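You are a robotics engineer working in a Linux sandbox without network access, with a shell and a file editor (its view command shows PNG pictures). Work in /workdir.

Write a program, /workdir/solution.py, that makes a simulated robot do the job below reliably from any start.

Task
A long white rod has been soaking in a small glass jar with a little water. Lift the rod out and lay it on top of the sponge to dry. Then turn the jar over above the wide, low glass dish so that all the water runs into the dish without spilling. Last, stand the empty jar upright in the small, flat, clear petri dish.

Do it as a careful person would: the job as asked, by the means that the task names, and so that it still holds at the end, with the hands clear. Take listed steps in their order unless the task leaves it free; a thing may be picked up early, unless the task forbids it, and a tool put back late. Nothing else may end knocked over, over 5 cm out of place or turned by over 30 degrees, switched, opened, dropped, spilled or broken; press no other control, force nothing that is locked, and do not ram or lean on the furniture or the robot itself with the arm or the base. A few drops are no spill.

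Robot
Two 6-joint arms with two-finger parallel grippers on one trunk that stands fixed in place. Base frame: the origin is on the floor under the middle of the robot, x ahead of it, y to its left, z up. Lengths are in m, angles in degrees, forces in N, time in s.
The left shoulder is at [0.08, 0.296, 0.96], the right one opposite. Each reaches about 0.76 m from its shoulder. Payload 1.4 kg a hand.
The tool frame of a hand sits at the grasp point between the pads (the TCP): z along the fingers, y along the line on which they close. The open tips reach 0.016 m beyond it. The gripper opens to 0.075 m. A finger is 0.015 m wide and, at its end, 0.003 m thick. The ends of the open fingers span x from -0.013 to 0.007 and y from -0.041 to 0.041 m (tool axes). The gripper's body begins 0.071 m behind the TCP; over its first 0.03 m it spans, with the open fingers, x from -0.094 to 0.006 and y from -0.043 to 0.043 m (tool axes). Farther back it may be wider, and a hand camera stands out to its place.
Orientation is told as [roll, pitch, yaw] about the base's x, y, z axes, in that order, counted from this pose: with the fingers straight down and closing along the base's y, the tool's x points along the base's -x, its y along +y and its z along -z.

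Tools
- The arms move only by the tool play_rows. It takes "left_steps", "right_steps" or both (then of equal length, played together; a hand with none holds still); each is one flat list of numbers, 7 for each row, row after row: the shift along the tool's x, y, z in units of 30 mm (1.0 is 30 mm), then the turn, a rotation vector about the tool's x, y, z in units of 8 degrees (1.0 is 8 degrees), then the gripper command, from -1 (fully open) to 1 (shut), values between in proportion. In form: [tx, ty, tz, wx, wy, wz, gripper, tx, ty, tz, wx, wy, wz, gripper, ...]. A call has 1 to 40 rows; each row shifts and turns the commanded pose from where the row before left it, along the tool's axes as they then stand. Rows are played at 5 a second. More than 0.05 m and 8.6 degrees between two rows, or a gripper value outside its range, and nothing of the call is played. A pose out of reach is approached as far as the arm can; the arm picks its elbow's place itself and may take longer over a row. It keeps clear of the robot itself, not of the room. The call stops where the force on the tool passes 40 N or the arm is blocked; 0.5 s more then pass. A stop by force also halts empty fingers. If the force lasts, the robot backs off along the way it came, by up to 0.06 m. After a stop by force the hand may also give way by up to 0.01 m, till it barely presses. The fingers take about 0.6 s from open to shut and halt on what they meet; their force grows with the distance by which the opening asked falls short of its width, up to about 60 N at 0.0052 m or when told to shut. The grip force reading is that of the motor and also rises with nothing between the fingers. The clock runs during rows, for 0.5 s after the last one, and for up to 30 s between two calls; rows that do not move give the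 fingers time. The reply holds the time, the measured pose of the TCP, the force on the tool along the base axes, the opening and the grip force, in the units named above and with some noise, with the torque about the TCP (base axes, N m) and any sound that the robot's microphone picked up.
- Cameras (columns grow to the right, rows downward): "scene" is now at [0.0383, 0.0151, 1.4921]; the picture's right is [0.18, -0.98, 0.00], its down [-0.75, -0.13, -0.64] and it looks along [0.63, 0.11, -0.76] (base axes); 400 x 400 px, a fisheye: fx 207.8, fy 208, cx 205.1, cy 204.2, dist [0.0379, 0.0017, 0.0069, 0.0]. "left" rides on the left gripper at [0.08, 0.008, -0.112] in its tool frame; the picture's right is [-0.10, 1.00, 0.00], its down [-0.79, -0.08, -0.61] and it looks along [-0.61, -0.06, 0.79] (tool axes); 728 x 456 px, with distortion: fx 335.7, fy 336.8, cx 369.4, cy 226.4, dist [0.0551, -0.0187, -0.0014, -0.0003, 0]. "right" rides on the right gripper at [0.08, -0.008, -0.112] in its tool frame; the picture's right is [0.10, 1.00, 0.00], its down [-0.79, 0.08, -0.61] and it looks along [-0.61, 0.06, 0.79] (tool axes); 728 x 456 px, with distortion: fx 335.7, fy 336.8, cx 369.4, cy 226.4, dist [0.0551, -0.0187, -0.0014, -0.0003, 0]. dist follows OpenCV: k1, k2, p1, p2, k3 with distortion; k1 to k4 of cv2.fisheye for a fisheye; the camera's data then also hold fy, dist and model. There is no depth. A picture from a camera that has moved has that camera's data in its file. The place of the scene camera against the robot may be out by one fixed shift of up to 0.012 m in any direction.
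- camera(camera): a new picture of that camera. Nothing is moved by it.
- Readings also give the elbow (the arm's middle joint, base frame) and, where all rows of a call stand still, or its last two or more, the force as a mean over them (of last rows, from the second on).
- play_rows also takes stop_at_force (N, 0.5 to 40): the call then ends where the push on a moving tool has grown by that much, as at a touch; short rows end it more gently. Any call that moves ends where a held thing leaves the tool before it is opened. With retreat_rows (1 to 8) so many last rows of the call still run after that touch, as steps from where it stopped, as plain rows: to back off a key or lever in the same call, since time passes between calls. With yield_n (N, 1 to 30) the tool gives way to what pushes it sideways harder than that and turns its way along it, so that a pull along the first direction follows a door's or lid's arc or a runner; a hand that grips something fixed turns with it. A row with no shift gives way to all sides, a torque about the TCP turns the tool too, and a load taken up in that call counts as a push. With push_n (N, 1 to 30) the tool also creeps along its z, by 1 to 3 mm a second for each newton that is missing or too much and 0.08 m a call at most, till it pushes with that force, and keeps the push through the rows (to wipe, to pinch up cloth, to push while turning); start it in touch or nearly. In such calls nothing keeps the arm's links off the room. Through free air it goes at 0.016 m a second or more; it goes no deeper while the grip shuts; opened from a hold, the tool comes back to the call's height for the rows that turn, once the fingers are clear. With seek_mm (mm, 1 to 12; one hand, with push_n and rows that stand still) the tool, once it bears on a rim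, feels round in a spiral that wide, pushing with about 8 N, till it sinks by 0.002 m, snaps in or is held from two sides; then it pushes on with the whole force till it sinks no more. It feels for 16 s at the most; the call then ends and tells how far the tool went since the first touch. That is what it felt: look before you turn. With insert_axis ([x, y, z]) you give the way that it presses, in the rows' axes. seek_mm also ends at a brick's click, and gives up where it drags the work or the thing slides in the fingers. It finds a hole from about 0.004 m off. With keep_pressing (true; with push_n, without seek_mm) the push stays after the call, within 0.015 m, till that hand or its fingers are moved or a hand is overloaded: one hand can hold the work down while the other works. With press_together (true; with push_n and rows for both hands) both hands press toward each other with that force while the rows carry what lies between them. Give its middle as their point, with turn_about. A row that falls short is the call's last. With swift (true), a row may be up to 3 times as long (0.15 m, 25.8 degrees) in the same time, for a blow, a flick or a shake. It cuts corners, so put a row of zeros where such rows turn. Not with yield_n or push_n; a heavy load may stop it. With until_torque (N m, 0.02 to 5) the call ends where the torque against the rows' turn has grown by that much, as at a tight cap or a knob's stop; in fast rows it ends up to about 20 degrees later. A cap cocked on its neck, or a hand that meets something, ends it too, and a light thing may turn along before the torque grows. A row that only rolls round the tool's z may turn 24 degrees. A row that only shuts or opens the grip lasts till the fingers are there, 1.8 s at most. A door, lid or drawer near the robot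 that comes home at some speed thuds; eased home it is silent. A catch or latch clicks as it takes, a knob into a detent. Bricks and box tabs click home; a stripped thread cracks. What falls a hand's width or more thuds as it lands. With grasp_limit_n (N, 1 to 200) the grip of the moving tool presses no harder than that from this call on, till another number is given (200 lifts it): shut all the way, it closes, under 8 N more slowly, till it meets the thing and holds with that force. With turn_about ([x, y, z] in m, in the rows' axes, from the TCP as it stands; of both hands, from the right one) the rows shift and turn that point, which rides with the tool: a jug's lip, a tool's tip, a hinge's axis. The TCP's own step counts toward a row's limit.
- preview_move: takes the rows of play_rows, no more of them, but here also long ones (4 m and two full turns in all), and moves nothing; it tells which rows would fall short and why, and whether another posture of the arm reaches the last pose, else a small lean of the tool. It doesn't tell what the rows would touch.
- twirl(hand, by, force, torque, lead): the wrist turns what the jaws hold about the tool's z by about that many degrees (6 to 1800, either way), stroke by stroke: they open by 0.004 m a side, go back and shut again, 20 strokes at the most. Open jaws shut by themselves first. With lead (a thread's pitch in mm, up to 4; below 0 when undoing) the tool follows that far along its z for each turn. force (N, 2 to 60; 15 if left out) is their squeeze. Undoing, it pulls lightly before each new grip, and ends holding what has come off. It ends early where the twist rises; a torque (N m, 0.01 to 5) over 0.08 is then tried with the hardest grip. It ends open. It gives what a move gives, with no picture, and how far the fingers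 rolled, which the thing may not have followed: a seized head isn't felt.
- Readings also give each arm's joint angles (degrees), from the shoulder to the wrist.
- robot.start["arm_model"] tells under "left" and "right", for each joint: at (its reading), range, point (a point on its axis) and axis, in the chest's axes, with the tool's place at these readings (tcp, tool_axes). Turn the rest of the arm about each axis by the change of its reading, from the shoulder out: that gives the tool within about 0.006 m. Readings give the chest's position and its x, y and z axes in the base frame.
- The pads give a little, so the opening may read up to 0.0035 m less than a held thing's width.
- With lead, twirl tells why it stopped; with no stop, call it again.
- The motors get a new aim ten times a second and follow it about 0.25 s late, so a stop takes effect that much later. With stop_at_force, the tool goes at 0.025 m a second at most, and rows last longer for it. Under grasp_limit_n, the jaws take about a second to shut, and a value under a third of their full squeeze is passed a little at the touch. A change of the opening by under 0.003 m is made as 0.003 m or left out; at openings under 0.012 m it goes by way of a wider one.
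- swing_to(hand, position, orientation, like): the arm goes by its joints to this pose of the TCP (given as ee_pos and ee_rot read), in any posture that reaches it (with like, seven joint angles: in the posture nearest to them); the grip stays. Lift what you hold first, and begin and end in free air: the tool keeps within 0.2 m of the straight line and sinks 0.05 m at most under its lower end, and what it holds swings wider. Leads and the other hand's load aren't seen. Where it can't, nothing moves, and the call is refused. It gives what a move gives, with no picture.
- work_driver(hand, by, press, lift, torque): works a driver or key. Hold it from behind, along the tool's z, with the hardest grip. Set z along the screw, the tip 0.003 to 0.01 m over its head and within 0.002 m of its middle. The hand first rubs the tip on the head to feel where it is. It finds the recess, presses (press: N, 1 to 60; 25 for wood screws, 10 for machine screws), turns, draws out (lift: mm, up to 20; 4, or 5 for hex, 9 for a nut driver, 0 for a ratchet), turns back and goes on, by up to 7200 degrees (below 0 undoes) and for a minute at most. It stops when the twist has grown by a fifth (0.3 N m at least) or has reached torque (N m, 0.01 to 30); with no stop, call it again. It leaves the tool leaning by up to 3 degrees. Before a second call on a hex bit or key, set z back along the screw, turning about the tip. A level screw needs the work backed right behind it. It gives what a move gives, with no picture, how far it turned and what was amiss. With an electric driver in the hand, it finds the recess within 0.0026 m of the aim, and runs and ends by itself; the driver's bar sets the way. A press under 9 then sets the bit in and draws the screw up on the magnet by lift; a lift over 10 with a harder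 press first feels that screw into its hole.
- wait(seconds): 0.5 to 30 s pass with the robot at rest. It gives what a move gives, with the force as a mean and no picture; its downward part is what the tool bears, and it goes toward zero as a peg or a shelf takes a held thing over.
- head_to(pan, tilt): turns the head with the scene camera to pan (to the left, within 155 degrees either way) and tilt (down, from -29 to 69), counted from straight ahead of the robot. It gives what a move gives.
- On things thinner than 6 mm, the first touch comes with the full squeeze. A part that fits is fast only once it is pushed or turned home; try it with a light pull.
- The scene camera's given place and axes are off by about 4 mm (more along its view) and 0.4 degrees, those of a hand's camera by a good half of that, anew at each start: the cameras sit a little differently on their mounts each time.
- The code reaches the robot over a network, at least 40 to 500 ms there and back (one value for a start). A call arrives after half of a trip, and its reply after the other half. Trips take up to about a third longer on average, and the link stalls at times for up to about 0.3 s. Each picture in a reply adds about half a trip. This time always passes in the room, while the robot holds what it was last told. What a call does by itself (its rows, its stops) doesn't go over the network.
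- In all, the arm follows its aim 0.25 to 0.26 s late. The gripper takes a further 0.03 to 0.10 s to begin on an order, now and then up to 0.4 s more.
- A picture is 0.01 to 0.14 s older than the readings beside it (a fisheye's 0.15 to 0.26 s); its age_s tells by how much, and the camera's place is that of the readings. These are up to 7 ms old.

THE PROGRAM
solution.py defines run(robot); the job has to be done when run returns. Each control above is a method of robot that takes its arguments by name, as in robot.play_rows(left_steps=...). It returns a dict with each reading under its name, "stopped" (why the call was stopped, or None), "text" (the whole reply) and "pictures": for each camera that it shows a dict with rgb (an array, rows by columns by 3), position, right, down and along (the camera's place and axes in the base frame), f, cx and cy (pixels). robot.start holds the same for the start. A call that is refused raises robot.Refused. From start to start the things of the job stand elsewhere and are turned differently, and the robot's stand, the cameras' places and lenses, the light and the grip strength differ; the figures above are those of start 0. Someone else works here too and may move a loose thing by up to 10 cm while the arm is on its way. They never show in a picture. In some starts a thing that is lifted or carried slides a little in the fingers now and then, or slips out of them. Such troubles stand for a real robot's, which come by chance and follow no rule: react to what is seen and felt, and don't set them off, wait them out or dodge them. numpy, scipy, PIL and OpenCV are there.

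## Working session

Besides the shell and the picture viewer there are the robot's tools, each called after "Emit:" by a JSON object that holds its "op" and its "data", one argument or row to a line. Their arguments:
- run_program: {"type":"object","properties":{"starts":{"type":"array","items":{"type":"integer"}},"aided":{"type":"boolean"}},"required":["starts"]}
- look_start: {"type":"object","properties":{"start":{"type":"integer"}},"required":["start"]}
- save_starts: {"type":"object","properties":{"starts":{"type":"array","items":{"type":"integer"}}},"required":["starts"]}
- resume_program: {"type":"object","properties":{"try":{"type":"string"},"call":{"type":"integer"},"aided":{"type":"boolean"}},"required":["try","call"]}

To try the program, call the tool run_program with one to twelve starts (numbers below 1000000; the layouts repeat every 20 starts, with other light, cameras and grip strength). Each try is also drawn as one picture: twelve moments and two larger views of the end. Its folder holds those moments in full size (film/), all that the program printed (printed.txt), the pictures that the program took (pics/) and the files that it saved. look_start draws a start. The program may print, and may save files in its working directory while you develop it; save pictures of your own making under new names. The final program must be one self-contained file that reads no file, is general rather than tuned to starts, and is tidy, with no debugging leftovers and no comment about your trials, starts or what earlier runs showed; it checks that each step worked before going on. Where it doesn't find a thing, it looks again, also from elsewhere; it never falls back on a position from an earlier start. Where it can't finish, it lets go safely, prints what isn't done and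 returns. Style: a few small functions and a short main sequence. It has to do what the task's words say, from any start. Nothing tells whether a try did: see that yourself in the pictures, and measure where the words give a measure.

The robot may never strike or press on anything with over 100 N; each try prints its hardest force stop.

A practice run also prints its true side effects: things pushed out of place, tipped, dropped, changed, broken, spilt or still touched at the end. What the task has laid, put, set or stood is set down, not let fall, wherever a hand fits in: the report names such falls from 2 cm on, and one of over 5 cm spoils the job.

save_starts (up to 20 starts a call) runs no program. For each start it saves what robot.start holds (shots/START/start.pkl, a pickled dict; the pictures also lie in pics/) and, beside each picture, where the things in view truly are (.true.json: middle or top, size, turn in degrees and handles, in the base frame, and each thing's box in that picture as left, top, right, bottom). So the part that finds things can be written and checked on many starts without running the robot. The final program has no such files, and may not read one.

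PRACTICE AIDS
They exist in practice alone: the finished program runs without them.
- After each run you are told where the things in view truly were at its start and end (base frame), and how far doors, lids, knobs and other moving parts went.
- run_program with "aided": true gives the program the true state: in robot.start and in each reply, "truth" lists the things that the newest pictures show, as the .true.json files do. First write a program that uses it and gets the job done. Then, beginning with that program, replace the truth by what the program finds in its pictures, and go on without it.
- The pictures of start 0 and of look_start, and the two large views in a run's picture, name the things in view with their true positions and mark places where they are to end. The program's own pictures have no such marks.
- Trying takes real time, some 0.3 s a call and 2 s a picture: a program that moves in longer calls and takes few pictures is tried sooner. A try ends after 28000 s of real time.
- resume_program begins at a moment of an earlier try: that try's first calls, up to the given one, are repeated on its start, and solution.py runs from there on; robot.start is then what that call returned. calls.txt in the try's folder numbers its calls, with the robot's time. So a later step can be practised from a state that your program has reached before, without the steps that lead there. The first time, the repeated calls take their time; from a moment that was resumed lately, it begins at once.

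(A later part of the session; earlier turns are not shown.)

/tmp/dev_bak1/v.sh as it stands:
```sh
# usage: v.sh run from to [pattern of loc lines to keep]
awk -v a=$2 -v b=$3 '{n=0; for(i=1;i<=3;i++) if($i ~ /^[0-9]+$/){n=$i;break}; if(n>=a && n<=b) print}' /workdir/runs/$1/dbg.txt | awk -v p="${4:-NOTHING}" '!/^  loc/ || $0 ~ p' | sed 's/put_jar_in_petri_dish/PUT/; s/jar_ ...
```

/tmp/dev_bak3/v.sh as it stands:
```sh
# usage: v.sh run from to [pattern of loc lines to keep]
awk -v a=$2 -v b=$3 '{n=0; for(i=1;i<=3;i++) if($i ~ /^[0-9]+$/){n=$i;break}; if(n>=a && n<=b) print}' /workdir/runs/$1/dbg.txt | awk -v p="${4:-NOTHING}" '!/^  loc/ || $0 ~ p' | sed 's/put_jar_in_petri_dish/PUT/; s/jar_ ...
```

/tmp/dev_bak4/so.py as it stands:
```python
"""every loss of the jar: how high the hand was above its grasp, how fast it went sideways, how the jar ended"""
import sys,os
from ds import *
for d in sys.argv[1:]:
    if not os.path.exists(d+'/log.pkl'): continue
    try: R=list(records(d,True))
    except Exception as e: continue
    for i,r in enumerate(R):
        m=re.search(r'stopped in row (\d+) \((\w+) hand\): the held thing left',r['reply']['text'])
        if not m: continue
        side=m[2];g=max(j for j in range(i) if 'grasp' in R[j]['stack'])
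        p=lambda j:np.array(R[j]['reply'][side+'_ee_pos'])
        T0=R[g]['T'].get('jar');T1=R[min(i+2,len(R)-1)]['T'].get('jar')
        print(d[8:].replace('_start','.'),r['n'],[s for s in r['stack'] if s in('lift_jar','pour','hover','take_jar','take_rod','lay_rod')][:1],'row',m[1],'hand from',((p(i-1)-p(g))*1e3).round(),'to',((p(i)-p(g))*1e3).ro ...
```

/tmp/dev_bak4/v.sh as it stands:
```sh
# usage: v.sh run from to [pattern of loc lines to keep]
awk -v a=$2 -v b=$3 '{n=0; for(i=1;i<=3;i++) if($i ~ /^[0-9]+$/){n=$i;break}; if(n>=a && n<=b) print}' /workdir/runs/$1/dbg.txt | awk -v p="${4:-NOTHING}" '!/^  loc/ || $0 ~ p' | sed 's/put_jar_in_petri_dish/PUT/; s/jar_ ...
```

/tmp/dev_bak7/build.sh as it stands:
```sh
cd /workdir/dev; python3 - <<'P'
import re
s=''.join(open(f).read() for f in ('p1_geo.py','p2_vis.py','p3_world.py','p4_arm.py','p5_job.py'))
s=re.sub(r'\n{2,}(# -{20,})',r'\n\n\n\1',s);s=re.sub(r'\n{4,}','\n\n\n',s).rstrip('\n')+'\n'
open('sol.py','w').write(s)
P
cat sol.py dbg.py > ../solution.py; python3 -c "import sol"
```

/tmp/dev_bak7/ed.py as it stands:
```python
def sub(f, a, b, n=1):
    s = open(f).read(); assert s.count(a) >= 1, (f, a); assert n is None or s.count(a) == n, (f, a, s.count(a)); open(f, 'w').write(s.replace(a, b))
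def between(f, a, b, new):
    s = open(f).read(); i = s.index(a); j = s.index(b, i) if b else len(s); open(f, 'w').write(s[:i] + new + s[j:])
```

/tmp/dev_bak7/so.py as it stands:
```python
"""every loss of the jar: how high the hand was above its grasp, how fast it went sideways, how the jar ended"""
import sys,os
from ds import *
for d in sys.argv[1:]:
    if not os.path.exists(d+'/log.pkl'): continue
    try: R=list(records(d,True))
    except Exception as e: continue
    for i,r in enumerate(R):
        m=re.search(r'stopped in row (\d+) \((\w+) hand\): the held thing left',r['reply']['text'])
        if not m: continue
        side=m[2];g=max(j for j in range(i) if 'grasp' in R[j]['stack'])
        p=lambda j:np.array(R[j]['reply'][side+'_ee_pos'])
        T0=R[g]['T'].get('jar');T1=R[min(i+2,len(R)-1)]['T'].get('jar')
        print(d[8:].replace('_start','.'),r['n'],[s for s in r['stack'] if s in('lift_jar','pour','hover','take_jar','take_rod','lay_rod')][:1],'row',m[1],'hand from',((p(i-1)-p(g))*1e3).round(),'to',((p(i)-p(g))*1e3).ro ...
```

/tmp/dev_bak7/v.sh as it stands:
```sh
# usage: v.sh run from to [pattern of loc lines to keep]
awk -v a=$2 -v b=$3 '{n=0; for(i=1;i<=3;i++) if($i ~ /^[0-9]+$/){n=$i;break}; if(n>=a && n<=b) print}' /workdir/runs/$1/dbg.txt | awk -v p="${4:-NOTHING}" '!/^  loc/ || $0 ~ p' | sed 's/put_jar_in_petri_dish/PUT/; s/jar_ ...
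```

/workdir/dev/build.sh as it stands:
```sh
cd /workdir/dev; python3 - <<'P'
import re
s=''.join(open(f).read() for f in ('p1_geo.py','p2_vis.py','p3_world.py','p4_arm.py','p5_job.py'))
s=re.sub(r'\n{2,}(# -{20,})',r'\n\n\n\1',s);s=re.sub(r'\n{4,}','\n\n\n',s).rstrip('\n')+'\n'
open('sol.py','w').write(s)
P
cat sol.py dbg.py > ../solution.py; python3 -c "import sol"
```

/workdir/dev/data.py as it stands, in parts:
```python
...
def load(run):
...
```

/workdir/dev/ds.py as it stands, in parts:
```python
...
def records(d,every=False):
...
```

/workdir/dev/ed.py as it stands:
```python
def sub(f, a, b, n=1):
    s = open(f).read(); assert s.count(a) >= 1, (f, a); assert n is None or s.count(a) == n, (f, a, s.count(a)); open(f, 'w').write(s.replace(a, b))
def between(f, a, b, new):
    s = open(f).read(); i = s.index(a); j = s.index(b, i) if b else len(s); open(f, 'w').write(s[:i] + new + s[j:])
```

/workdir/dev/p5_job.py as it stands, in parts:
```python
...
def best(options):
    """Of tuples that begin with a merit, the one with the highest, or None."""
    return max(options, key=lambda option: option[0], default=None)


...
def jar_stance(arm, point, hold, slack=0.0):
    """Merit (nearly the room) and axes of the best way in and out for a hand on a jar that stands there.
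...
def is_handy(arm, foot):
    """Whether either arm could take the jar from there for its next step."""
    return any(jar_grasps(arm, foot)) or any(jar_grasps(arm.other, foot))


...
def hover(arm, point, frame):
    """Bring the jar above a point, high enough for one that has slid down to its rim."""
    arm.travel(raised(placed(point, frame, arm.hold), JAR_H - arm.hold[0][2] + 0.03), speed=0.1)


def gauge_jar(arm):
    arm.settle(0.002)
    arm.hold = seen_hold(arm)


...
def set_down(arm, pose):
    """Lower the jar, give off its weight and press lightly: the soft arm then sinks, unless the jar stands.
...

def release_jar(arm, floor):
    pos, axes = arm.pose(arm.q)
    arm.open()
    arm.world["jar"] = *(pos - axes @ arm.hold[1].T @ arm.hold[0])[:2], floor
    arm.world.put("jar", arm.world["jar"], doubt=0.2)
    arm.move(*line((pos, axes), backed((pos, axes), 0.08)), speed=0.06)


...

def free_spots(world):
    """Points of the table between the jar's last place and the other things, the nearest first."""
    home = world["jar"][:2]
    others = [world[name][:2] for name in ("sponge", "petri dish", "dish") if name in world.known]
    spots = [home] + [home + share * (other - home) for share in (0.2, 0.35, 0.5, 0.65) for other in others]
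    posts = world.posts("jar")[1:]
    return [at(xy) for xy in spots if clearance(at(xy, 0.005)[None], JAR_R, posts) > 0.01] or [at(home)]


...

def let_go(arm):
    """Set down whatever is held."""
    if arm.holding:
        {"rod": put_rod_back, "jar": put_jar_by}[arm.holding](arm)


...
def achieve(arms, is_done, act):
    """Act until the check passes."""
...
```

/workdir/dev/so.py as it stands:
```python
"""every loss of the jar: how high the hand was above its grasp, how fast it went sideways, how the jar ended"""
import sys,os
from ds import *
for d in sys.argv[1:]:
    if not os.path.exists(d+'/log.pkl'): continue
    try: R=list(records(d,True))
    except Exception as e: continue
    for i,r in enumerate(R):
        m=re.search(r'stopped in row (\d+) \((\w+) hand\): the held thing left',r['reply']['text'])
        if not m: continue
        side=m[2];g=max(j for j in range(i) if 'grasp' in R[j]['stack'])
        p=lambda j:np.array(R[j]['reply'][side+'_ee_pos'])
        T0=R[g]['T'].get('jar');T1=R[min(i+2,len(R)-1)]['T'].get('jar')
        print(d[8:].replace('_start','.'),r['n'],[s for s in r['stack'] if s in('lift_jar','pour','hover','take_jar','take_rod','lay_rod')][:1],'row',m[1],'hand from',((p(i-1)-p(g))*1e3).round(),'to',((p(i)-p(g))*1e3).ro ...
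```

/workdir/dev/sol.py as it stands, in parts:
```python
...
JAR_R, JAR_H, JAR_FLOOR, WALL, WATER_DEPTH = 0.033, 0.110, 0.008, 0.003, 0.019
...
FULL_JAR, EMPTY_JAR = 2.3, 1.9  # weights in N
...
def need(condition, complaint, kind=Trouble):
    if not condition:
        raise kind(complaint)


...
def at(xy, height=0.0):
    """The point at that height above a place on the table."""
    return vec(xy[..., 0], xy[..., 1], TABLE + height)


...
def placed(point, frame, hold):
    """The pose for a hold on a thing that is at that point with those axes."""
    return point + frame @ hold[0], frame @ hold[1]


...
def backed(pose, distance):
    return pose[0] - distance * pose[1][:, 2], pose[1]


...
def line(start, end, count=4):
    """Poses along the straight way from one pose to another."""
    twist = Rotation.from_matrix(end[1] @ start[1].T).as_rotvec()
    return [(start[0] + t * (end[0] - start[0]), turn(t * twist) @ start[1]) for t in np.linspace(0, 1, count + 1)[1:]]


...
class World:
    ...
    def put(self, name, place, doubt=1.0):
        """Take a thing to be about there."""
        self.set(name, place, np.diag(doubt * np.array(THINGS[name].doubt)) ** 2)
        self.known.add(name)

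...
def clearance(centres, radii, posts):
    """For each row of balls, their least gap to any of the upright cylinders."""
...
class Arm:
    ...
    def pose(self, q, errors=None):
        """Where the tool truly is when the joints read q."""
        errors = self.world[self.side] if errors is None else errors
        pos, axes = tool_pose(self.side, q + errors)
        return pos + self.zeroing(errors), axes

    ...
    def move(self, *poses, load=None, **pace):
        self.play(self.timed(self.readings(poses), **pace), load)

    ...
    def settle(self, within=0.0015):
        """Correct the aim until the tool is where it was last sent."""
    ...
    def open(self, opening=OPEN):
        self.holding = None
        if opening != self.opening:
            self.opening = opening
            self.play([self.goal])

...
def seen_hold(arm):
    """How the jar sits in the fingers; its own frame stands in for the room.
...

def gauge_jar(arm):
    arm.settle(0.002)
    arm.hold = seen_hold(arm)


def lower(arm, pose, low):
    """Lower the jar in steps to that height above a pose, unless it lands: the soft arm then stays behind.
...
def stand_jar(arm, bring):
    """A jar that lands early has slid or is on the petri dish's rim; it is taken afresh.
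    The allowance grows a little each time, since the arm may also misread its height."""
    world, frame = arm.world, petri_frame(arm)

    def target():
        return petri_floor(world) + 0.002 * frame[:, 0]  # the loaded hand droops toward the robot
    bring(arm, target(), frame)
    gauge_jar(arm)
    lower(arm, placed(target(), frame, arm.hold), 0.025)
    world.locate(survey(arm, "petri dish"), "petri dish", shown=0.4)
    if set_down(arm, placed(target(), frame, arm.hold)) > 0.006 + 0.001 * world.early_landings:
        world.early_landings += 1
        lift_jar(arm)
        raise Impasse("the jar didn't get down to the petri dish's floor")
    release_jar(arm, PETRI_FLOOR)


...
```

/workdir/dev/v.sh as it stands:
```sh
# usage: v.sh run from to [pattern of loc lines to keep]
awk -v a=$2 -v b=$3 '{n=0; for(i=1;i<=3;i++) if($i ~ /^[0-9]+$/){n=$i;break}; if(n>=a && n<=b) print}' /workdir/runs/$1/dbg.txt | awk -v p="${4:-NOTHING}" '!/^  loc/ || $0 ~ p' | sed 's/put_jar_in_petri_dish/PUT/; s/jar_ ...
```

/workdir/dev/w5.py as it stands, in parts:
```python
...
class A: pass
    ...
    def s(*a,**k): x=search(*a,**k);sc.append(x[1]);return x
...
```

```bash
cd /workdir/dev; python3 so.py ../runs/0[4-7]* 2>&1 | cut -c1-200; cat sl3.py
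```

```text
040.11 62 ['lift_jar'] row 10 hand from [1. 0. 1.] to [ 5.  4. 74.] t 2.6..5.2 [11.  4.  0.] 0
040.22 123 ['lift_jar'] row 7 hand from [1. 0. 1.] to [ 5.  2. 60.] t 2.8..4.9 [-2. -2.  0.] 0
040.26 61 ['lift_jar'] row 13 hand from [ 0. -1.  1.] to [ 6.  3. 65.] t 2.6..6.4 [1. 0. 0.] 0
040.26 108 ['hover'] row 6 hand from [ 2.  1. 56.] to [-16.  -7. 139.] t 5.9..8.1 [-18.  -4.   0.] 0
041.11 61 ['lift_jar'] row 11 hand from [0. 0. 1.] to [ 6.  3. 74.] t 2.6..5.3 [8. 4. 0.] 0
041.14 71 ['pour'] row 5 hand from [-2.  0. 62.] to [-28.  21. 140.] t 6.3..8.5 [ 43.  67. -23.] 91
041.26 224 ['lift_jar'] row 11 hand from [ 0. -0.  1.] to [ 7.  4. 78.] t 2.6..5.7 [15.  5.  0.] 0
041.5 64 ['pour'] row 6 hand from [ 1.  0. 56.] to [-35. -18. 145.] t 5.8..8.6 [ 90.   6. -23.] 91
Traceback (most recent call last):
  File "/workdir/dev/so.py", line 11, in <module>
    side=m[2];g=max(j for j in range(i) if 'grasp' in R[j]['stack'])
                ~~~^^^^^^^^^^^^^^^^^^^^^^^^^^^^^^^^^^^^^^^^^^^^^^^^^
ValueError: max() iterable argument is empty
"""changes of the jar's place in the hand between calls, in the jar's frame (outward, left, up)"""
import sys,os
from ds import *
for d in sys.argv[1:]:
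    last=None;out=''
    for r in records(d,True):
        side=[s for s in('left','right') if r['holds'][s][0]=='jar']
        if not side or r['gap'][side[0]]>.068 or r['gap'][side[0]]<.06: last=None;continue
        s=side[0]
        if r['name']!='play_rows' or not any(t['name']=='rod jar' for t in r['reply'].get('truth',[])): continue
        if last is None: e=world(r)[s];h=r['holds'][s][1]
        pos,axes=carrier(r,s)(e);fr=axes@h[1].T
        c=(np.array(r['T']['jar']['centre'])-pos)@fr*1e3;tl=np.degrees(np.arccos(fr[2,2]))
        if last is not None and np.abs(c-last[0]).max()>6.5:
            out+=' %d%s%s t%s/%.0f'%(r['n'],[x for x in r['stack'] if x in('lift_jar','pour','hover','set_down','lower','find','run','_run','empty_jar','put_jar_in_petri_dish','let_go')][0][:2],(c-last[0]).round().astype(int).tolist(),r['T']['jar']['tilt'],tl)
        last=c,
    if out: print(d[8:].replace('_start','.'),out.replace(', ',','))
```

View /workdir/runs/078_start100/film.png

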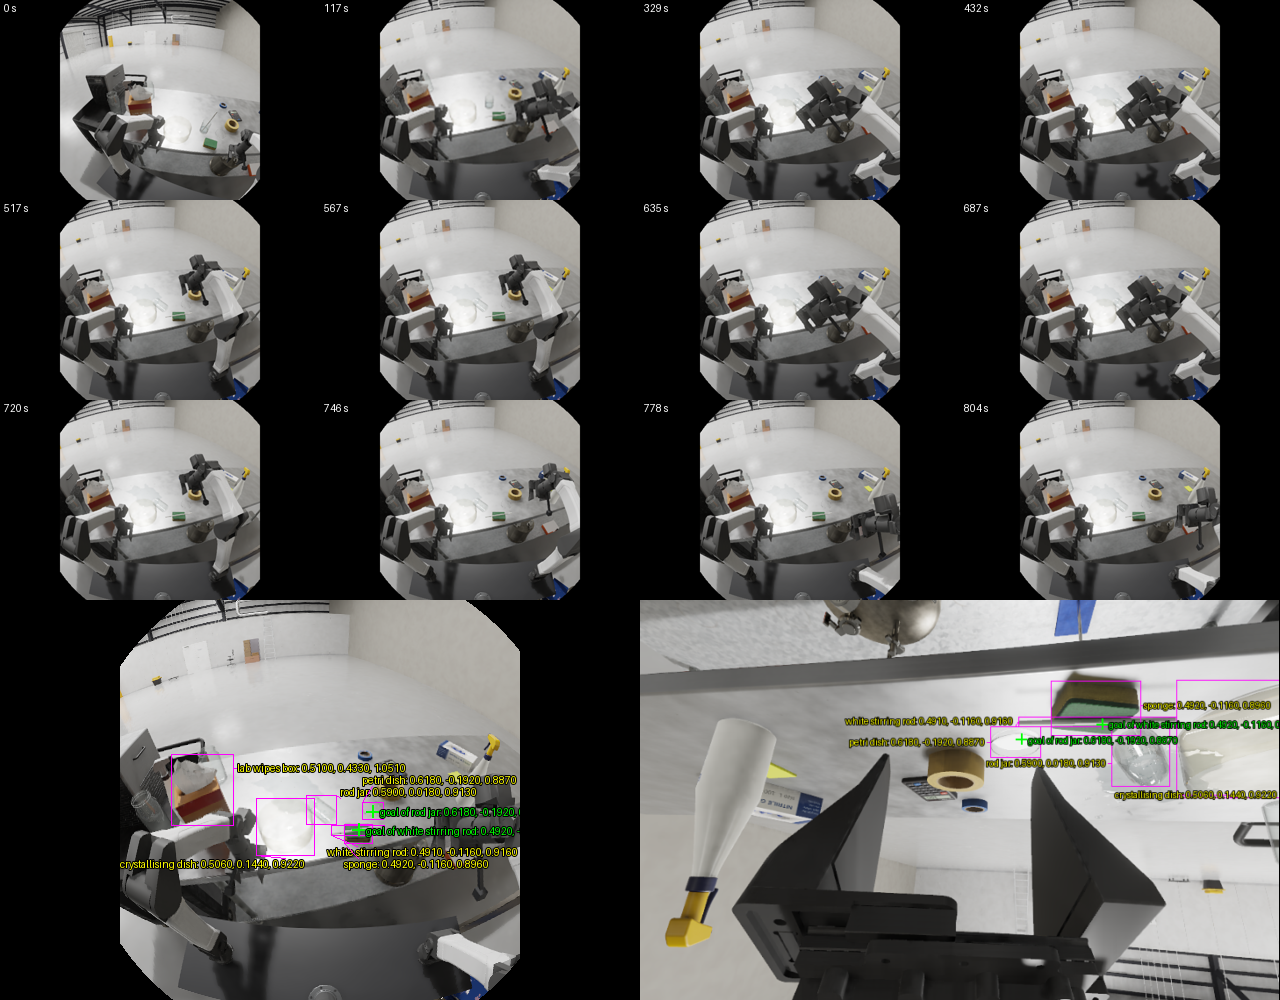

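```bash
cd /workdir/dev; cat mkres.py; echo; cat t_job.py; echo; cat t_up3.py; echo; cat t_up5.py; echo; sed -n 64,70p ../runs/078_start100/calls.txt | cut -c1-200; python3 - <<'P'
from ds import *
R=list(records('../runs/078_start100',True))
for r in R[57:70]: print(r['n'],r['name'],r['reply']['clock'],r['reply'].get('right_ee_pos'),r['reply'].get('right_finger_gap'),r['reply'].get('right_finger_force'),len(r['args'].get('right_steps',[]))//7)
P
sed -i 's/side=m\[2\];g=max(j for j in range(i) if .grasp. in R\[j\]\[.stack.\])/side=m[2];g=max([0]+[j for j in range(i) if "grasp" in R[j]["stack"]])/' so.py; python3 so.py ../runs/04[2-9]* ../runs/0[5-7]* | cut -c1-200
```

```text
"""mkres.py RUN CALL side file: a solution.py that takes up the logged state after that call and runs test(arm, arms) of the file"""
import sys,base64
from aim import *
run_,n,side,f=sys.argv[1],int(sys.argv[2]),sys.argv[3],sys.argv[4]
d='../runs/'+run_
st,L=pickle.load(open(d+'/log.pkl','rb'))
e=L[n]  # state noted after call n+1 is the state before its reply was used
A={s:qof(st,s) for s in('left','right')};Q=dict(A);G={'left':-1,'right':-1}
for x in L[:n]:
    for s in Q:
        if s+'_ee_pos' in x['reply']: Q[s]=qof(x['reply'],s)
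for x,s,qa,q,lo,dp in aims(d):
    if x['n']<=n: A[s]=qa;G[s]=x['args'][s+'_steps'][-1]
keep={k:v for k,v in st.items() if k.startswith(('left_','right_'))}
S=dict(mean=e['mean'].tolist(),cov=e['cov'].tolist(),known=list(e['known']),aim={s:A[s].tolist() for s in A},q={s:Q[s].tolist() for s in Q},grip=G,start=keep,holds={s:(h[0],h[1] and [x.tolist() for x in h[1]]) for s,h in e['holds'].items()})
open('../solution.py','w').write(open('sol.py').read()+open('dbg.py').read()+'\n_ST=%r\n'%S+open(f).read()+'''
def _run(robot):
    world=World();world.mean[:]=_ST['mean'];world.cov[:]=_ST['cov'];world.known=set(_ST['known'])
    now=robot.start;robot.start=_ST['start']
    arms=[Arm(robot,world,s) for s in (%r,%r)]
    arms[0].other,arms[1].other=arms[1],arms[0]
    for a in arms:
        a.q=a.goal=a.last_viewed=np.array(_ST['q'][a.side]);a.aim=np.array(_ST['aim'][a.side]);a.opening=(1-_ST['grip'][a.side])*OPEN/2
        a.holding,h=_ST['holds'][a.side];a.hold=h and tuple(np.array(x) for x in h);a.gap=a.first_gap=now.get(a.side+'_finger_gap',.075)
    test(arms[0],arms)
'''%(side,'left' if side=='right' else 'right'))

def test(arm, arms):
    w=arm.world; arm.robot.camera(camera='scene'); t=_S[0].T['white stirring rod']; w['rod on sponge']=*w['sponge'][:2],0,0,np.radians(t['yaw'])
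    lift_jar(arm)
    achieve(arms, jar_is_empty, empty_jar)
    print('emptied', _S[0].n, {k[-6:]:t['centre'] for k,t in _S[0].T.items()})

def test(arm, arms):
    pose=arm.pose(arm.q); print('hand',pose[0],'hold',arm.hold[0])
    robot=arm.robot
    axes=tool_pose('right',arm.q)[1]
    g=1-2*GAP/OPEN
    def show(k,r):
        j=[t for t in r.get('truth',[]) if t['name']=='rod jar']
        print(k,r['clock'],r['right_ee_pos'],r['right_finger_gap'],r['right_finger_force'],r['right_contact_force'],j and (j[0]['centre'],j[0].get('tilt')),r['stopped'])
    show('g',robot.play_rows(right_steps=[0,0,0,0,0,0,g]*3))
    for k in range(7):
        r=robot.play_rows(right_steps=(list(axes[2]*0.006/0.03)+[0,0,0,g])*3)
        show(k,r)
        if r['stopped'] or r['right_finger_gap']<GAP+.0003: break
    robot.camera(camera='right'); show('e',robot.wait(seconds=1))
GAP=0.0625

def test(arm, arms):
    robot=arm.robot
    def show(k,r):
        j=[t for t in r.get('truth',[]) if t['name']=='rod jar']
        print(k,r['clock'],r['right_ee_pos'],r['right_finger_gap'],r['right_finger_force'],j and (j[0]['centre'],j[0].get('tilt')),r['stopped'])
    show('e',robot.wait(seconds=.5))
    show('g',robot.play_rows(right_steps=[0,0,0,0,0,0,-1]*4))
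    robot.camera(camera='right'); show('e',robot.wait(seconds=1))

64 170.6 s camera
65 176.0 s play_rows
66 176.3 s camera
67 178.1 s camera
68 182.7 s play_rows
69 183.8 s swing_to
70 185.6 s play_rows
044.5 1 [] row 6 hand from [ 4.  2. 14.] to [0. 0. 0.] t 2.4..0.0 [0. 0. 0.] 0
045.14 1 [] row 5 hand from [ 6.  3. 12.] to [0. 0. 0.] t 2.9..0.0 [0. 0. 0.] 90
046.14 1 [] row 6 hand from [ 5.  2. 18.] to [0. 0. 0.] t 2.9..0.0 [0. 0. 0.] 90
047.14 2 [] row 5 hand from [0. 0. 0.] to [-27.  20.  78.] t 0.0..2.3 [ 32.  14. -61.] 0
048.14 4 ['lift_jar'] row 13 hand from [-1.  0.  2.] to [ 8.  4. 76.] t 5.0..8.6 [18.  7.  0.] 0
049.14 2 [] row 7 hand from [0. 0. 0.] to [-47.  28. 101.] t 0.0..2.7 [ 56.  80. -83.] 90
050.14 2 [] row 7 hand from [0. 0. 0.] to [ 6.  2. 62.] t 0.0..2.8 [ 74.  55. -84.] 91
056.123 155 ['lift_jar'] row 7 hand from [0. 1. 2.] to [-2.  1. 67.] t 2.6..5.2 [ 8. -2.  0.] 0
056.123 181 [] row 7 hand from [-14.   5.  40.] to [-106.  -60.   98.] t 5.8..7.9 [   7. -113.  -23.] 90Traceback (most recent call last):
  File "<stdin>", line 3, in <module>
KeyError: 'args'
Traceback (most recent call last):
  File "/workdir/dev/so.py", line 14, in <module>
    print(d[8:].replace('_start','.'),r['n'],[s for s in r['stack'] if s in('lift_jar','pour','hover','take_jar','take_rod','lay_rod')][:1],'row',m[1],'hand from',((p(i-1)-p(g))*1e3).round(),'to',((p(i)-p(g))*1e3).round(),'t %.1f..%.1f'%(R[i-1]['reply']['clock']-R[g]['reply']['clock'],r['reply']['clock']-R[g]['reply']['clock']),T0 and (np.subtract(T1['centre'],T0['centre'])*1e3).round(),T1 and T1.get('tilt'))
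                                                                                                                                                                     ~^^^^^
  File "/workdir/dev/so.py", line 12, in <lambda>
    p=lambda j:np.array(R[j]['reply'][side+'_ee_pos'])
                        ~~~~~~~~~~~~~^^^^^^^^^^^^^^^^
KeyError: 'right_ee_pos'
```

```bash
cd /workdir/runs; ls | tr '\n' ' ' | sed 's/_start/./g' | cut -c1-3000; echo; ls 047*; for r in 044* 045* 046* 047* 048* 049* 050*; do echo "== $r"; head -c 500 $r/printed.txt; python3 - "$r" <<'P'
import sys,pickle
st,L=pickle.load(open(sys.argv[1]+'/log.pkl','rb'))
for x in L[:4]:
    a=x['args'];s=a.get('right_steps')
    print('  ',x['n'],x['name'],{k:v for k,v in a.items() if 'steps' not in k},s and (len(s)//7,round(s[-1],3)),x['reply'].get('right_ee_pos'),x['reply'].get('right_finger_gap'),x['reply'].get('right_finger_force'),[(t['centre'],t.get('tilt')) for t in x['reply'].get('truth',[]) if t['name']=='rod jar'])
P
done
```

```text
002.1 003.5 004.5 005.0 005.1 005.10 005.11 005.2 005.3 005.4 005.5 005.6 005.7 005.8 005.9 006.7 007.7 008.7 009.5 010.5 011.5 012.5 013.5 014.5 015.5 016.5 017.5 018.5 019.5 020.5 021.5 022.5 023.5 024.5 025.5 026.0 026.1 026.2 026.4 026.6 026.7 027.10 027.11 027.12 027.13 027.14 027.15 027.16 027.18 027.19 027.20 027.8 027.9 028.21 028.25 028.28 028.29 028.30 028.31 028.32 028.33 028.34 028.35 028.37 028.39 029.0 029.1 029.2 029.3 030.10 030.17 030.2 030.3 030.5 030.8 031.10 031.17 031.2 031.3 031.5 031.8 032.17 032.2 032.22 032.23 032.26 032.3 033.3 034.3 035.3 036.2 037.17 037.2 037.22 037.23 037.26 037.3 038.0 038.1 038.2 038.22 038.4 038.5 038.6 038.7 039.10 039.11 039.12 039.13 039.14 039.15 039.16 039.18 039.19 039.22 039.8 039.9 040.11 040.12 040.14 040.18 040.22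 040.26 041.11 041.14 041.17 041.2 041.22 041.26 041.3 041.5 042.3 043.3 044.5 045.14 046.14 047.14 048.14 049.14 050.14 051.11 051.13 051.14 051.16 051.2 051.26 051.3 051.7 052.0 052.5 052.9 053.1 053.11 053.12 054.10 054.4 055.100 055.102 055.103 055.106 055.107 055.108 055.109 055.110 055.115 055.117 055.118 055.119 056.106 056.115 056.118 056.119 056.122 056.123 056.125 056.131 056.137 056.146 057.123 057.142 057.143 057.157 057.162 057.163 058.123 059.123 060.1000 060.1001 060.1002 060.1003 060.1004 060.1005 060.1006 060.1007 060.1008 060.1009 061.1001 061.1004 061.1007 062.1001 063.1001 064.1001 065.1004 066.1007 067.1004 068.1004 069.1004 070.1004 071.1004 072.1001 073.1007 074.1004 075.1001 076.1007 077.200 077.201 077.202 077.204 077.206 077.209 077.210 077.213 078.100 078.1001 078.1004 078.1007 078.102 078.103 078.106 078.117 078.119 078.213 

calls.txt
dbg.txt
film
film.png
log.pkl
printed.txt
solution.py
== 044_start5
trouble at 2 the right arm stopped: stopped in row 6 (right hand): the held thing left the tool; the commanded pose is now the measured one
0.0592 0.0 [0.6088, -0.0172, 1.1107] [([0.618, -0.027, 0.935], 0)]
   1 play_rows {} (21, -0.587) [0.6044, -0.0193, 1.0964] 0.0592 0.0 [([0.618, -0.027, 0.935], 0)]
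   2 swing_to {'hand': 'right', 'position': [0.607533421078325, -0.017648448995602056, 1.119672508248228], 'orientation': [-0.1871334277934421, -61.93429674521399, 25.529365305437462]} None [0.609, -0.0172, 1.1106] 0.0592 0.1 [([0.618, -0.027, 0.935], 0)]
   3 wait {'seconds': 1} None [0.6088, -0.0172, 1.1107] 0.0592 0.0 [([0.618, -0.027, 0.935], 0)]
== 045_start14
trouble at 2 the right arm stopped: stopped in row 5 (right hand): the held thing left the tool; the commanded pose is now the measured one
0.0585 0.0 [0.61, 0.0164, 1.1079] [([0.699, 0.057, 0.913], 90)]
   1 play_rows {} (32, -0.587) [0.6044, 0.0137, 1.0962] 0.0585 0.0 [([0.699, 0.057, 0.913], 90)]
   2 swing_to {'hand': 'right', 'position': [0.6081991953715257, 0.015890627678561302, 1.1234275658635444], 'orientation': [-1.0135226798326722, -69.50068145224382, 31.096997966058836]} None [0.61, 0.0157, 1.1068] 0.0585 0.1 [([0.699, 0.057, 0.913], 90)]
   3 wait {'seconds': 1} None [0.61, 0.0164, 1.1079] 0.0585 0.0 [([0.699, 0.057, 0.913], 90)]
== 046_start14
trouble at 2 the right arm stopped: stopped in row 6 (right hand): the held thing left the tool; the commanded pose is now the measured one
0.0585 0.0 [0.644, -0.0034, 1.0921] [([0.715, 0.045, 0.913], 90)]
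   1 play_rows {} (14, -0.587) [0.6389, -0.0056, 1.0743] 0.0585 0.0 [([0.715, 0.045, 0.913], 90)]
   2 swing_to {'hand': 'right', 'position': [0.6431431313593851, -0.003447603227020188, 1.1020198407468647], 'orientation': [-0.5764836392676476, -68.60002579032827, 27.861729795022598]} None [0.6442, -0.0039, 1.0918] 0.0585 0.1 [([0.715, 0.045, 0.913], 90)]
   3 wait {'seconds': 1} None [0.644, -0.0034, 1.0921] 0.0585 0.0 [([0.715, 0.045, 0.913], 90)]
== 047_start14
0.0629 11.6 None
trouble at 3 the right arm stopped: stopped in row 5 (right hand): the held thing left the tool; the commanded pose is now the measured one
0.0618 0.1 [0.6099, 0.0154, 1.1172] [([0.667, -0.001, 0.935], 0)]
   1 play_rows {'grasp_limit_n': 15} (2, -0.627) [0.6331, -0.0074, 1.0197] 0.0629 11.6 [([0.635, -0.015, 0.996], 0)]
   2 play_rows {} (32, -0.627) [0.6056, 0.0131, 1.0975] 0.0618 0.1 [([0.667, -0.001, 0.935], 0)]
   3 swing_to {'hand': 'right', 'position': [0.6093425911452989, 0.015235645577581461, 1.1248401908200152], 'orientation': [-0.8005519114539702, -69.81243348106956, 31.27791142827103]} None [0.6098, 0.0154, 1.116] 0.0618 0.0 [([0.667, -0.001, 0.935], 0)]
   4 wait {'seconds': 1} None [0.6099, 0.0154, 1.1172] 0.0618 0.1 [([0.667, -0.001, 0.935], 0)]
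== 048_start14
0.0625 53.2 None
trouble at 5 the right arm stopped: the jar slipped out
0.0 40.7 [0.6368, -0.0082, 1.0335] [([0.654, -0.007, 0.935], 0)]
   1 play_rows {} (8, -1.0) [0.6287, -0.0117, 0.9574] 0.0751 0.2 [([0.636, -0.014, 0.935], 0)]
   2 play_rows {'grasp_limit_n': 200} (5, 1.0) [0.6284, -0.0119, 0.9575] 0.0625 53.2 [([0.637, -0.015, 0.935], 0)]
   3 play_rows {} (10, 1.0) [0.6275, -0.0115, 0.9596] 0.0625 53.2 [([0.636, -0.016, 0.936], 0)]
   4 play_rows {} (13, 1.0) [0.6367, -0.0079, 1.0335] 0.0 40.5 [([0.654, -0.007, 0.935], 0)]
== 049_start14
0.0629 16.6 None
trouble at 3 the right arm stopped: the jar slipped out
0.0 32.4 [0.5858, 0.02, 1.1237] [([0.691, 0.065, 0.913], 90)]
   1 play_rows {'grasp_limit_n': 15} (2, 1.0) [0.6331, -0.0074, 1.0197] 0.0629 16.6 [([0.635, -0.015, 0.996], 0)]
   2 play_rows {} (32, 1.0) [0.5859, 0.0204, 1.1209] 0.0437 0.1 [([0.691, 0.065, 0.913], 90)]
   3 swing_to {'hand': 'right', 'position': [0.5858999999999999, 0.020400000000000078, 1.1209], 'orientation': [-0.49999999999997846, -65.5, 32.39999999999999]} None [0.5863, 0.02, 1.122] 0.0278 0.2 [([0.691, 0.065, 0.913], 90)]
   4 wait {'seconds': 1} None [0.5858, 0.02, 1.1237] 0.0 32.4 [([0.691, 0.065, 0.913], 90)]
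== 050_start14
0.0629 11.6 None
trouble at 3 the right arm stopped: stopped in row 7 (right hand): the held thing left the tool; the commanded pose is now the measured one
0.0611 0.0 [0.6448, -0.0034, 1.1005] [([0.709, 0.04, 0.912], 91)]
   1 play_rows {'grasp_limit_n': 10} (2, -0.613) [0.6331, -0.0074, 1.0197] 0.0629 11.6 [([0.635, -0.015, 0.996], 0)]
   2 play_rows {} (14, -0.613) [0.6387, -0.0059, 1.0813] 0.0611 0.1 [([0.709, 0.04, 0.912], 91)]
   3 swing_to {'hand': 'right', 'position': [0.6426867917026359, -0.0038743026626020527, 1.1088123051538668], 'orientation': [-0.6442065387179319, -68.38333189269883, 27.73193843162317]} None [0.6437, -0.0034, 1.1017] 0.0611 0.0 [([0.708, 0.041, 0.912], 91)]
   4 wait {'seconds': 1} None [0.6448, -0.0034, 1.1005] 0.0611 0.0 [([0.709, 0.04, 0.912], 91)]
```

```bash
cd /workdir/runs; for r in 06[2-9]* 07[0-3]*; do echo "== $r"; sed -n '/^def test/,/^def _run/p' $r/solution.py | grep -v "^ *$" | wc -l; tail -n 4 $r/printed.txt | cut -c1-200; done
```

```text
== 062_start1001
0
  File "solution.py", line 5, in show
    print(tag, r['clock'], r['right_ee_pos'], r['right_ee_rot'], r['right_finger_gap'], r['right_finger_force'], j and (j['centre'], j.get('tilt')))
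               ~^^^^^^^^^
KeyError: 'clock'
== 063_start1001
0
5 184.8 [0.6275, -0.012, 1.0731] [4.4, -58.1, 21.7] 0.0627 58.4 ([0.627, -0.019, 1.062], 2) None
6 186.2 [0.6266, -0.012, 1.0603] [4.1, -56.2, 22.0] 0.0627 59.5 ([0.627, -0.019, 1.057], 2) None
7 187.7 [0.6258, -0.0128, 1.0717] [4.3, -57.5, 21.8] 0.0627 58.9 ([0.626, -0.02, 1.06], 2) None
end 189.8 [0.626, -0.0126, 1.0692] [4.2, -57.2, 21.8] 0.0627 59.2 ([0.626, -0.02, 1.06], 2) None
== 064_start1001
6
hand [ 0.639 -0.013  0.98 ] hold [0.    0.    0.045]
trouble at 2 the right arm stopped: the jar slipped out
end hand [ 0.599 -0.034  1.134] gap 0.0 jar [0.715, -0.079, 0.912] 90
== 065_start1004
6
hand [ 0.637 -0.019  0.977] hold [0.    0.    0.045]
trouble at 2 the right arm stopped: the jar slipped out
end hand [ 0.628 -0.023  1.073] gap 0.0 jar [0.815, -0.035, 0.913] 91
== 066_start1007
6
hand [ 0.629 -0.02   0.999] hold [0.    0.    0.065]
trouble at 2 the right arm stopped: the jar slipped out
end hand [ 0.616 -0.029  1.05 ] gap 0.0 jar [0.607, -0.019, 0.935] 0
== 067_start1004
10
3 178.1 [0.6355, -0.0169, 1.0008] 0.0631 53.6 [-5.5, -2.0, -6.5] ([0.635, -0.015, 1.012], 0) None
4 179.1 [0.6352, -0.0172, 1.0087] 0.0631 53.9 [-10.5, -5.5, -6.5] ([0.634, -0.015, 1.021], 0) None
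5 180.0 [0.6345, -0.0172, 1.0175] 0.0631 53.2 [-9.3, -4.4, -5.1] ([0.634, -0.015, 1.029], 0) None
6 181.7 [0.6388, -0.0143, 1.036] 0.0 37.7 [3.2, 1.6, 0.6] ([0.726, 0.013, 0.912], 90) stopped in row 1 (right hand): the held thing left the tool; the commanded pose is now the measured one
== 068_start1004
16
4 182.1 [0.6299, -0.0197, 1.055] 0.0634 7.3 [-4.9, -2.3, -1.3] ([0.632, -0.016, 1.07], 1) None
5 183.3 [0.6293, -0.0196, 1.0587] 0.0634 7.2 [-4.5, -1.9, -2.2] ([0.632, -0.016, 1.071], 1) None
6 184.4 [0.6273, -0.0204, 1.0628] 0.0634 7.4 [-1.9, -1.5, -2.1] ([0.631, -0.017, 1.078], 1) None
e 186.6 [0.6274, -0.0204, 1.0628] 0.0634 7.5 [-0.5, -0.3, -0.9] ([0.631, -0.017, 1.078], 1) None
== 069_start1004
15
2 172.2 [0.6287, -0.02, 0.9746] 0.0634 8.0 ([0.628, -0.018, 0.986], 1) None
3 173.6 [0.6294, -0.0197, 0.9997] 0.0634 8.3 ([0.629, -0.018, 1.011], 1) None
4 175.1 [0.6335, -0.0177, 1.028] 0.0619 0.0 ([0.679, 0.056, 0.913], 90) stopped in row 3 (right hand): the held thing left the tool; the commanded pose is now the measured one
e 177.3 [0.6333, -0.0184, 1.0242] 0.0619 0.2 ([0.679, 0.054, 0.912], 91) None
== 070_start1004
9
e 180.3 [0.6281, -0.0201, 1.0068] 0.0625 51.9 ([0.627, -0.019, 1.015], 2) None
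g 182.1 [0.6338, -0.0173, 1.0143] 0.0745 0.0 ([0.662, -0.128, 0.913], 90) None
e 184.2 [0.6338, -0.0173, 1.0144] 0.0745 0.1 ([0.685, -0.147, 0.912], 91) None
== 071_start1004
16
13 [0.605 0.022 0.975]
beside hand [0.606 0.021 0.974] gap 0.0631 jar [0.604, 0.025, 0.982] 1
trouble at 3 the right arm stopped: the jar slipped out
end hand [0.61  0.027 1.06 ] gap 0.0 jar [0.695, 0.066, 0.913] 90
== 072_start1001
16
beside hand [0.611 0.027 0.974] gap 0.0627 jar [0.609, 0.026, 0.979] 1
up hand [0.611 0.029 1.083] gap 0.0627 jar [0.605, 0.029, 1.087] 3
trouble at 4 the right arm stopped: the jar slipped out
end hand [0.552 0.123 1.087] gap 0.0 jar [0.605, 0.203, 0.916] 91
== 073_start1007
16
14 [0.594 0.031 0.995]
beside hand [0.598 0.032 1.003] gap 0.062 jar [0.6, 0.034, 0.935] 0
trouble at 3 the right arm stopped: the jar slipped out
end hand [0.598 0.036 1.067] gap 0.0 jar [0.594, 0.036, 0.935] 0
```

```bash
cd /workdir/dev; python3 - <<'P'
from ed import *
sub('p5_job.py','''def release_jar(arm, floor):
    pos, axes = arm.pose(arm.q)
    arm.open()
    arm.world["jar"] = *(pos - axes @ arm.hold[1].T @ arm.hold[0])[:2], floor
    arm.world.put("jar", arm.world["jar"], doubt=0.2)
    arm.move(*line((pos, axes), backed((pos, axes), 0.08)), speed=0.06)
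''','''def below_jar(arm):
    """The place on the table under the held jar's foot."""
    pos, axes = arm.pose(arm.q)
    return (pos - axes @ arm.hold[1].T @ arm.hold[0])[:2]


def release_jar(arm, floor):
    pose, arm.world["jar"] = arm.pose(arm.q), (*below_jar(arm), floor)
    arm.open()
    arm.world.put("jar", arm.world["jar"], doubt=0.2)
    arm.move(*line(pose, backed(pose, 0.08)), speed=0.06)
''',1)
between('p5_job.py','def free_spots(world):','def let_go(','''def free_spots(arm):
    """Points of the table: under the held jar, then from its last place toward the other things."""
    world, home = arm.world, arm.world["jar"][:2]
    others = [world[name][:2] for name in ("sponge", "petri dish", "dish") if name in world.known]
    spots = [below_jar(arm), home] + [home + share * (xy - home) for share in (0.2, 0.35, 0.5, 0.65) for xy in others]
    posts = world.posts("jar")[1:]
    return [at(xy) for xy in spots if clearance(at(xy, 0.005)[None], JAR_R, posts) > 0.01] or [at(home)]


def put_jar_by(arm):
    plans = [(*jar_stance(arm, point, arm.hold, slack=0.01), point) for point in free_spots(arm)]
    _, frame, point = next((plan for plan in plans if plan[0] > -0.003 and is_handy(arm, plan[2])), best(plans))
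    need(frame is not None, "there is no free spot for the jar")
    if np.linalg.norm(point[:2] - below_jar(arm)) > 0.015:
        hover(arm, point, frame)
    gauge_jar(arm)
    set_down(arm, placed(point, frame, arm.hold))
    release_jar(arm, 0.0)


''')
P
sh build.sh; cat > t_job2.py <<'P'

def test(arm, arms):
    arm.load=FULL_JAR
    achieve(arms, jar_is_empty, empty_jar)
    print('emptied', _S[0].n, {k[-6:]:t['centre'] for k,t in _S[0].T.items()})
P
python3 mkres.py 078_start119 68 right t_job2.py
```

```text
(no output)
```

Emit:
{"op": "resume_program", "data": {
  "try": "078_start119",
  "call": 68,
  "aided": true
}}

```text
start 119: the program ran to its end; ended at 324 s after 49 calls; force stops 0; side effects: rod jar is still touched; picture: runs/079_start119/film.png
truly, at the start (base frame, m): white stirring rod middle [0.616, -0.064, 0.98], turned -45.0 degrees; sponge middle [0.453, -0.042, 0.896]; rod jar middle [0.601, -0.049, 0.935], turned -45.0 degrees; crystallising dish middle [0.552, 0.122, 0.922], turned 51.0 degrees; petri dish middle [0.534, -0.19, 0.887], turned -135.0 degrees; lab wipes box middle [0.51, 0.433, 1.051], turned -56.0 degrees; masking tape roll middle [0.736, -0.29, 0.904], turned -45.0 degrees
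truly, at the end (base frame, m): white stirring rod middle [0.458, -0.048, 0.916], turned 49.0 degrees; sponge middle [0.453, -0.042, 0.896]; rod jar middle [0.55, 0.097, 1.061], turned -32.0 degrees; crystallising dish middle [0.552, 0.122, 0.922], turned 50.0 degrees; petri dish middle [0.534, -0.19, 0.887], turned -135.0 degrees; lab wipes box middle [0.51, 0.433, 1.051], turned -56.0 degrees
trouble at 2 the jar has slid
emptied 49 {'ng rod': [0.458, -0.048, 0.916], 'sponge': [0.453, -0.042, 0.896], 'od jar': [0.55, 0.097, 1.061], 'g dish': [0.552, 0.122, 0.922], 'i dish': [0.534, -0.19, 0.887], 'e roll': [0.736, -0.29, 0.904], 'es box': [0.51, 0.433, 1.051], 'ulator': [0.905, -0.35, 0.89]}
```

```bash
cd /workdir/dev; sh v.sh 079_start119 0 60
```

```text
== 1 179.8 _run>test>empty_jar>pour>carry
 ~ 1 rod jar [0.563, -0.054, 0.935] tilt 0
 gauge 2 [0.59] was 45 hold [ 6.9 1.7 94.9] pitch 33.2 roll 0.2 jar at [ 0.565 -0.061 0.932] tilt 0.3 gap 0.0626
TROUBLE 2 the jar has slid
== 3 183.3 _run>test>start_afresh>let_go>put_jar_by
 settle 2 4 left [ 6.8 3.2 13.9] q [27. 27. 89. 7. -2. -1.]
 gauge 7 [0.58] was 45 hold [ 6.6 1.9 94.4] pitch 33.2 roll 0.2 jar at [ 0.564 -0.06 0.932] tilt 0.4 gap 0.0626
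== 8 192.6 _run>test>start_afresh>let_go>put_jar_by>set_down>set_down>lower>lower
 ~ 8 rod jar [0.567, -0.045, 0.935] tilt 0
 lower 7 0.0 [[-1, 2, -3]]
== 9 197.3 _run>test>start_afresh>let_go>put_jar_by>set_down>set_down
 stands 11 -3.6
== 12 205.5 _run>test>start_afresh>let_go>put_jar_by>release_jar
== 14 211.0 _run>test>empty_jar>take_jar>find>spot><genexpr>
== 17 214.5 _run>test>empty_jar>take_jar
 settle 17 3 left [ 0.1 -0.3 -1.8] q [ 25. 13. 106. 7. 3. -5.]
 settle 22 2 left [-0.4 0.2 -0.7] q [ 26. 21. 101. 4. 2. -4.]
 settle 24 0 left [-0.4 0.2 -0.7] q [ 26. 21. 101. 4. 2. -4.]
== 26 242.4 _run>test>empty_jar>take_jar>look_again>find>spot><genexpr>
== 29 247.8 _run>test>empty_jar>take_jar>look_again
== 30 257.1 _run>test>empty_jar>take_jar
 settle 30 1 left [-0.5 0. 1.4] q [26. 22. 99. 4. 3. -5.]
 settle 32 0 left [-0.3 -0.9 -0.2] q [26. 31. 92. 2. 2. -5.]
 ~ 33 rod jar [0.57, -0.048, 0.935] tilt 0
== 35 266.8 _run>test>empty_jar>take_jar>lift_jar
 ~ 36 rod jar [0.569, -0.049, 0.958] tilt 1
== 37 274.2 _run>test>empty_jar>take_jar
 gauge 37 [0.74] was 45 hold [-0.6 1.8 42.2] pitch 35.8 roll 0.1 jar at [ 0.57 -0.056 0.962] tilt 0.5 gap 0.0629
== 38 274.2 _run>test>empty_jar>pour>carry
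 ~ 38 rod jar [0.538, -0.055, 1.001] tilt 1
 gauge 39 [0.76] was 45 hold [-1.2 2.1 42.5] pitch 35.6 roll 0.1 jar at [ 0.539 -0.061 1.004] tilt 0.5 gap 0.0629
 ~ 40 rod jar [0.507, -0.048, 1.003] tilt 0
 gauge 41 [0.71] was 45 hold [-1.4 1.9 42.5] pitch 35.3 roll 0.0 jar at [ 0.508 -0.054 1.005] tilt 0.7 gap 0.0629
== 42 284.9 _run>test>empty_jar>pour
 ~ 43 rod jar [0.504, -0.044, 1.136] tilt 5
 ~ 44 rod jar [0.597, 0.102, 1.074] tilt 45
 settle 44 0 left [-0.3 1.3 -6.3] q [ 39. 45. 50. 16. -0. -51.]
 ~ 46 rod jar [0.593, 0.105, 1.049] tilt 97
 ~ 47 rod jar [0.563, 0.119, 1.139] tilt 135
 ~ 49 rod jar [0.55, 0.097, 1.061] tilt 4
```

```bash
cd /workdir/dev; python3 - <<'P'
from ed import *
sub('p5_job.py','''def gauge_jar(arm):
    arm.settle(0.002)
    arm.hold = seen_hold(arm)


''','',1)
sub('p5_job.py','''    bring(arm, target(), frame)
    gauge_jar(arm)
''','''    bring(arm, target(), frame)
    arm.settle(0.002)
    arm.hold = seen_hold(arm)
''',1)
sub('p5_job.py','''        hover(arm, point, frame)
    gauge_jar(arm)
''','''        hover(arm, point, frame)
        arm.settle(0.002)
    arm.hold = seen_hold(arm)
''',1)
P
sh build.sh; cp sol.py ../solution.py; awk 'length>120' ../solution.py | wc -l; python3 -m pyflakes ../solution.py 2>&1 | head; wc -l ../solution.py; grep -n "gauge_jar\|print(" ../solution.py; cp ../solution.py /tmp/final_080.py; rm -rf /tmp/dev_bak8; mkdir /tmp/dev_bak8; cp p[1-5]_*.py /tmp/dev_bak8
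```

```text
0
python3.13: No module named pyflakes
1287 ../solution.py
1282:        print("Not done: %s (%s)." % ("; ".join(step[0] for step in left_to_do), trouble))
1287:        print("The hand isn't clear: %s." % trouble)
```

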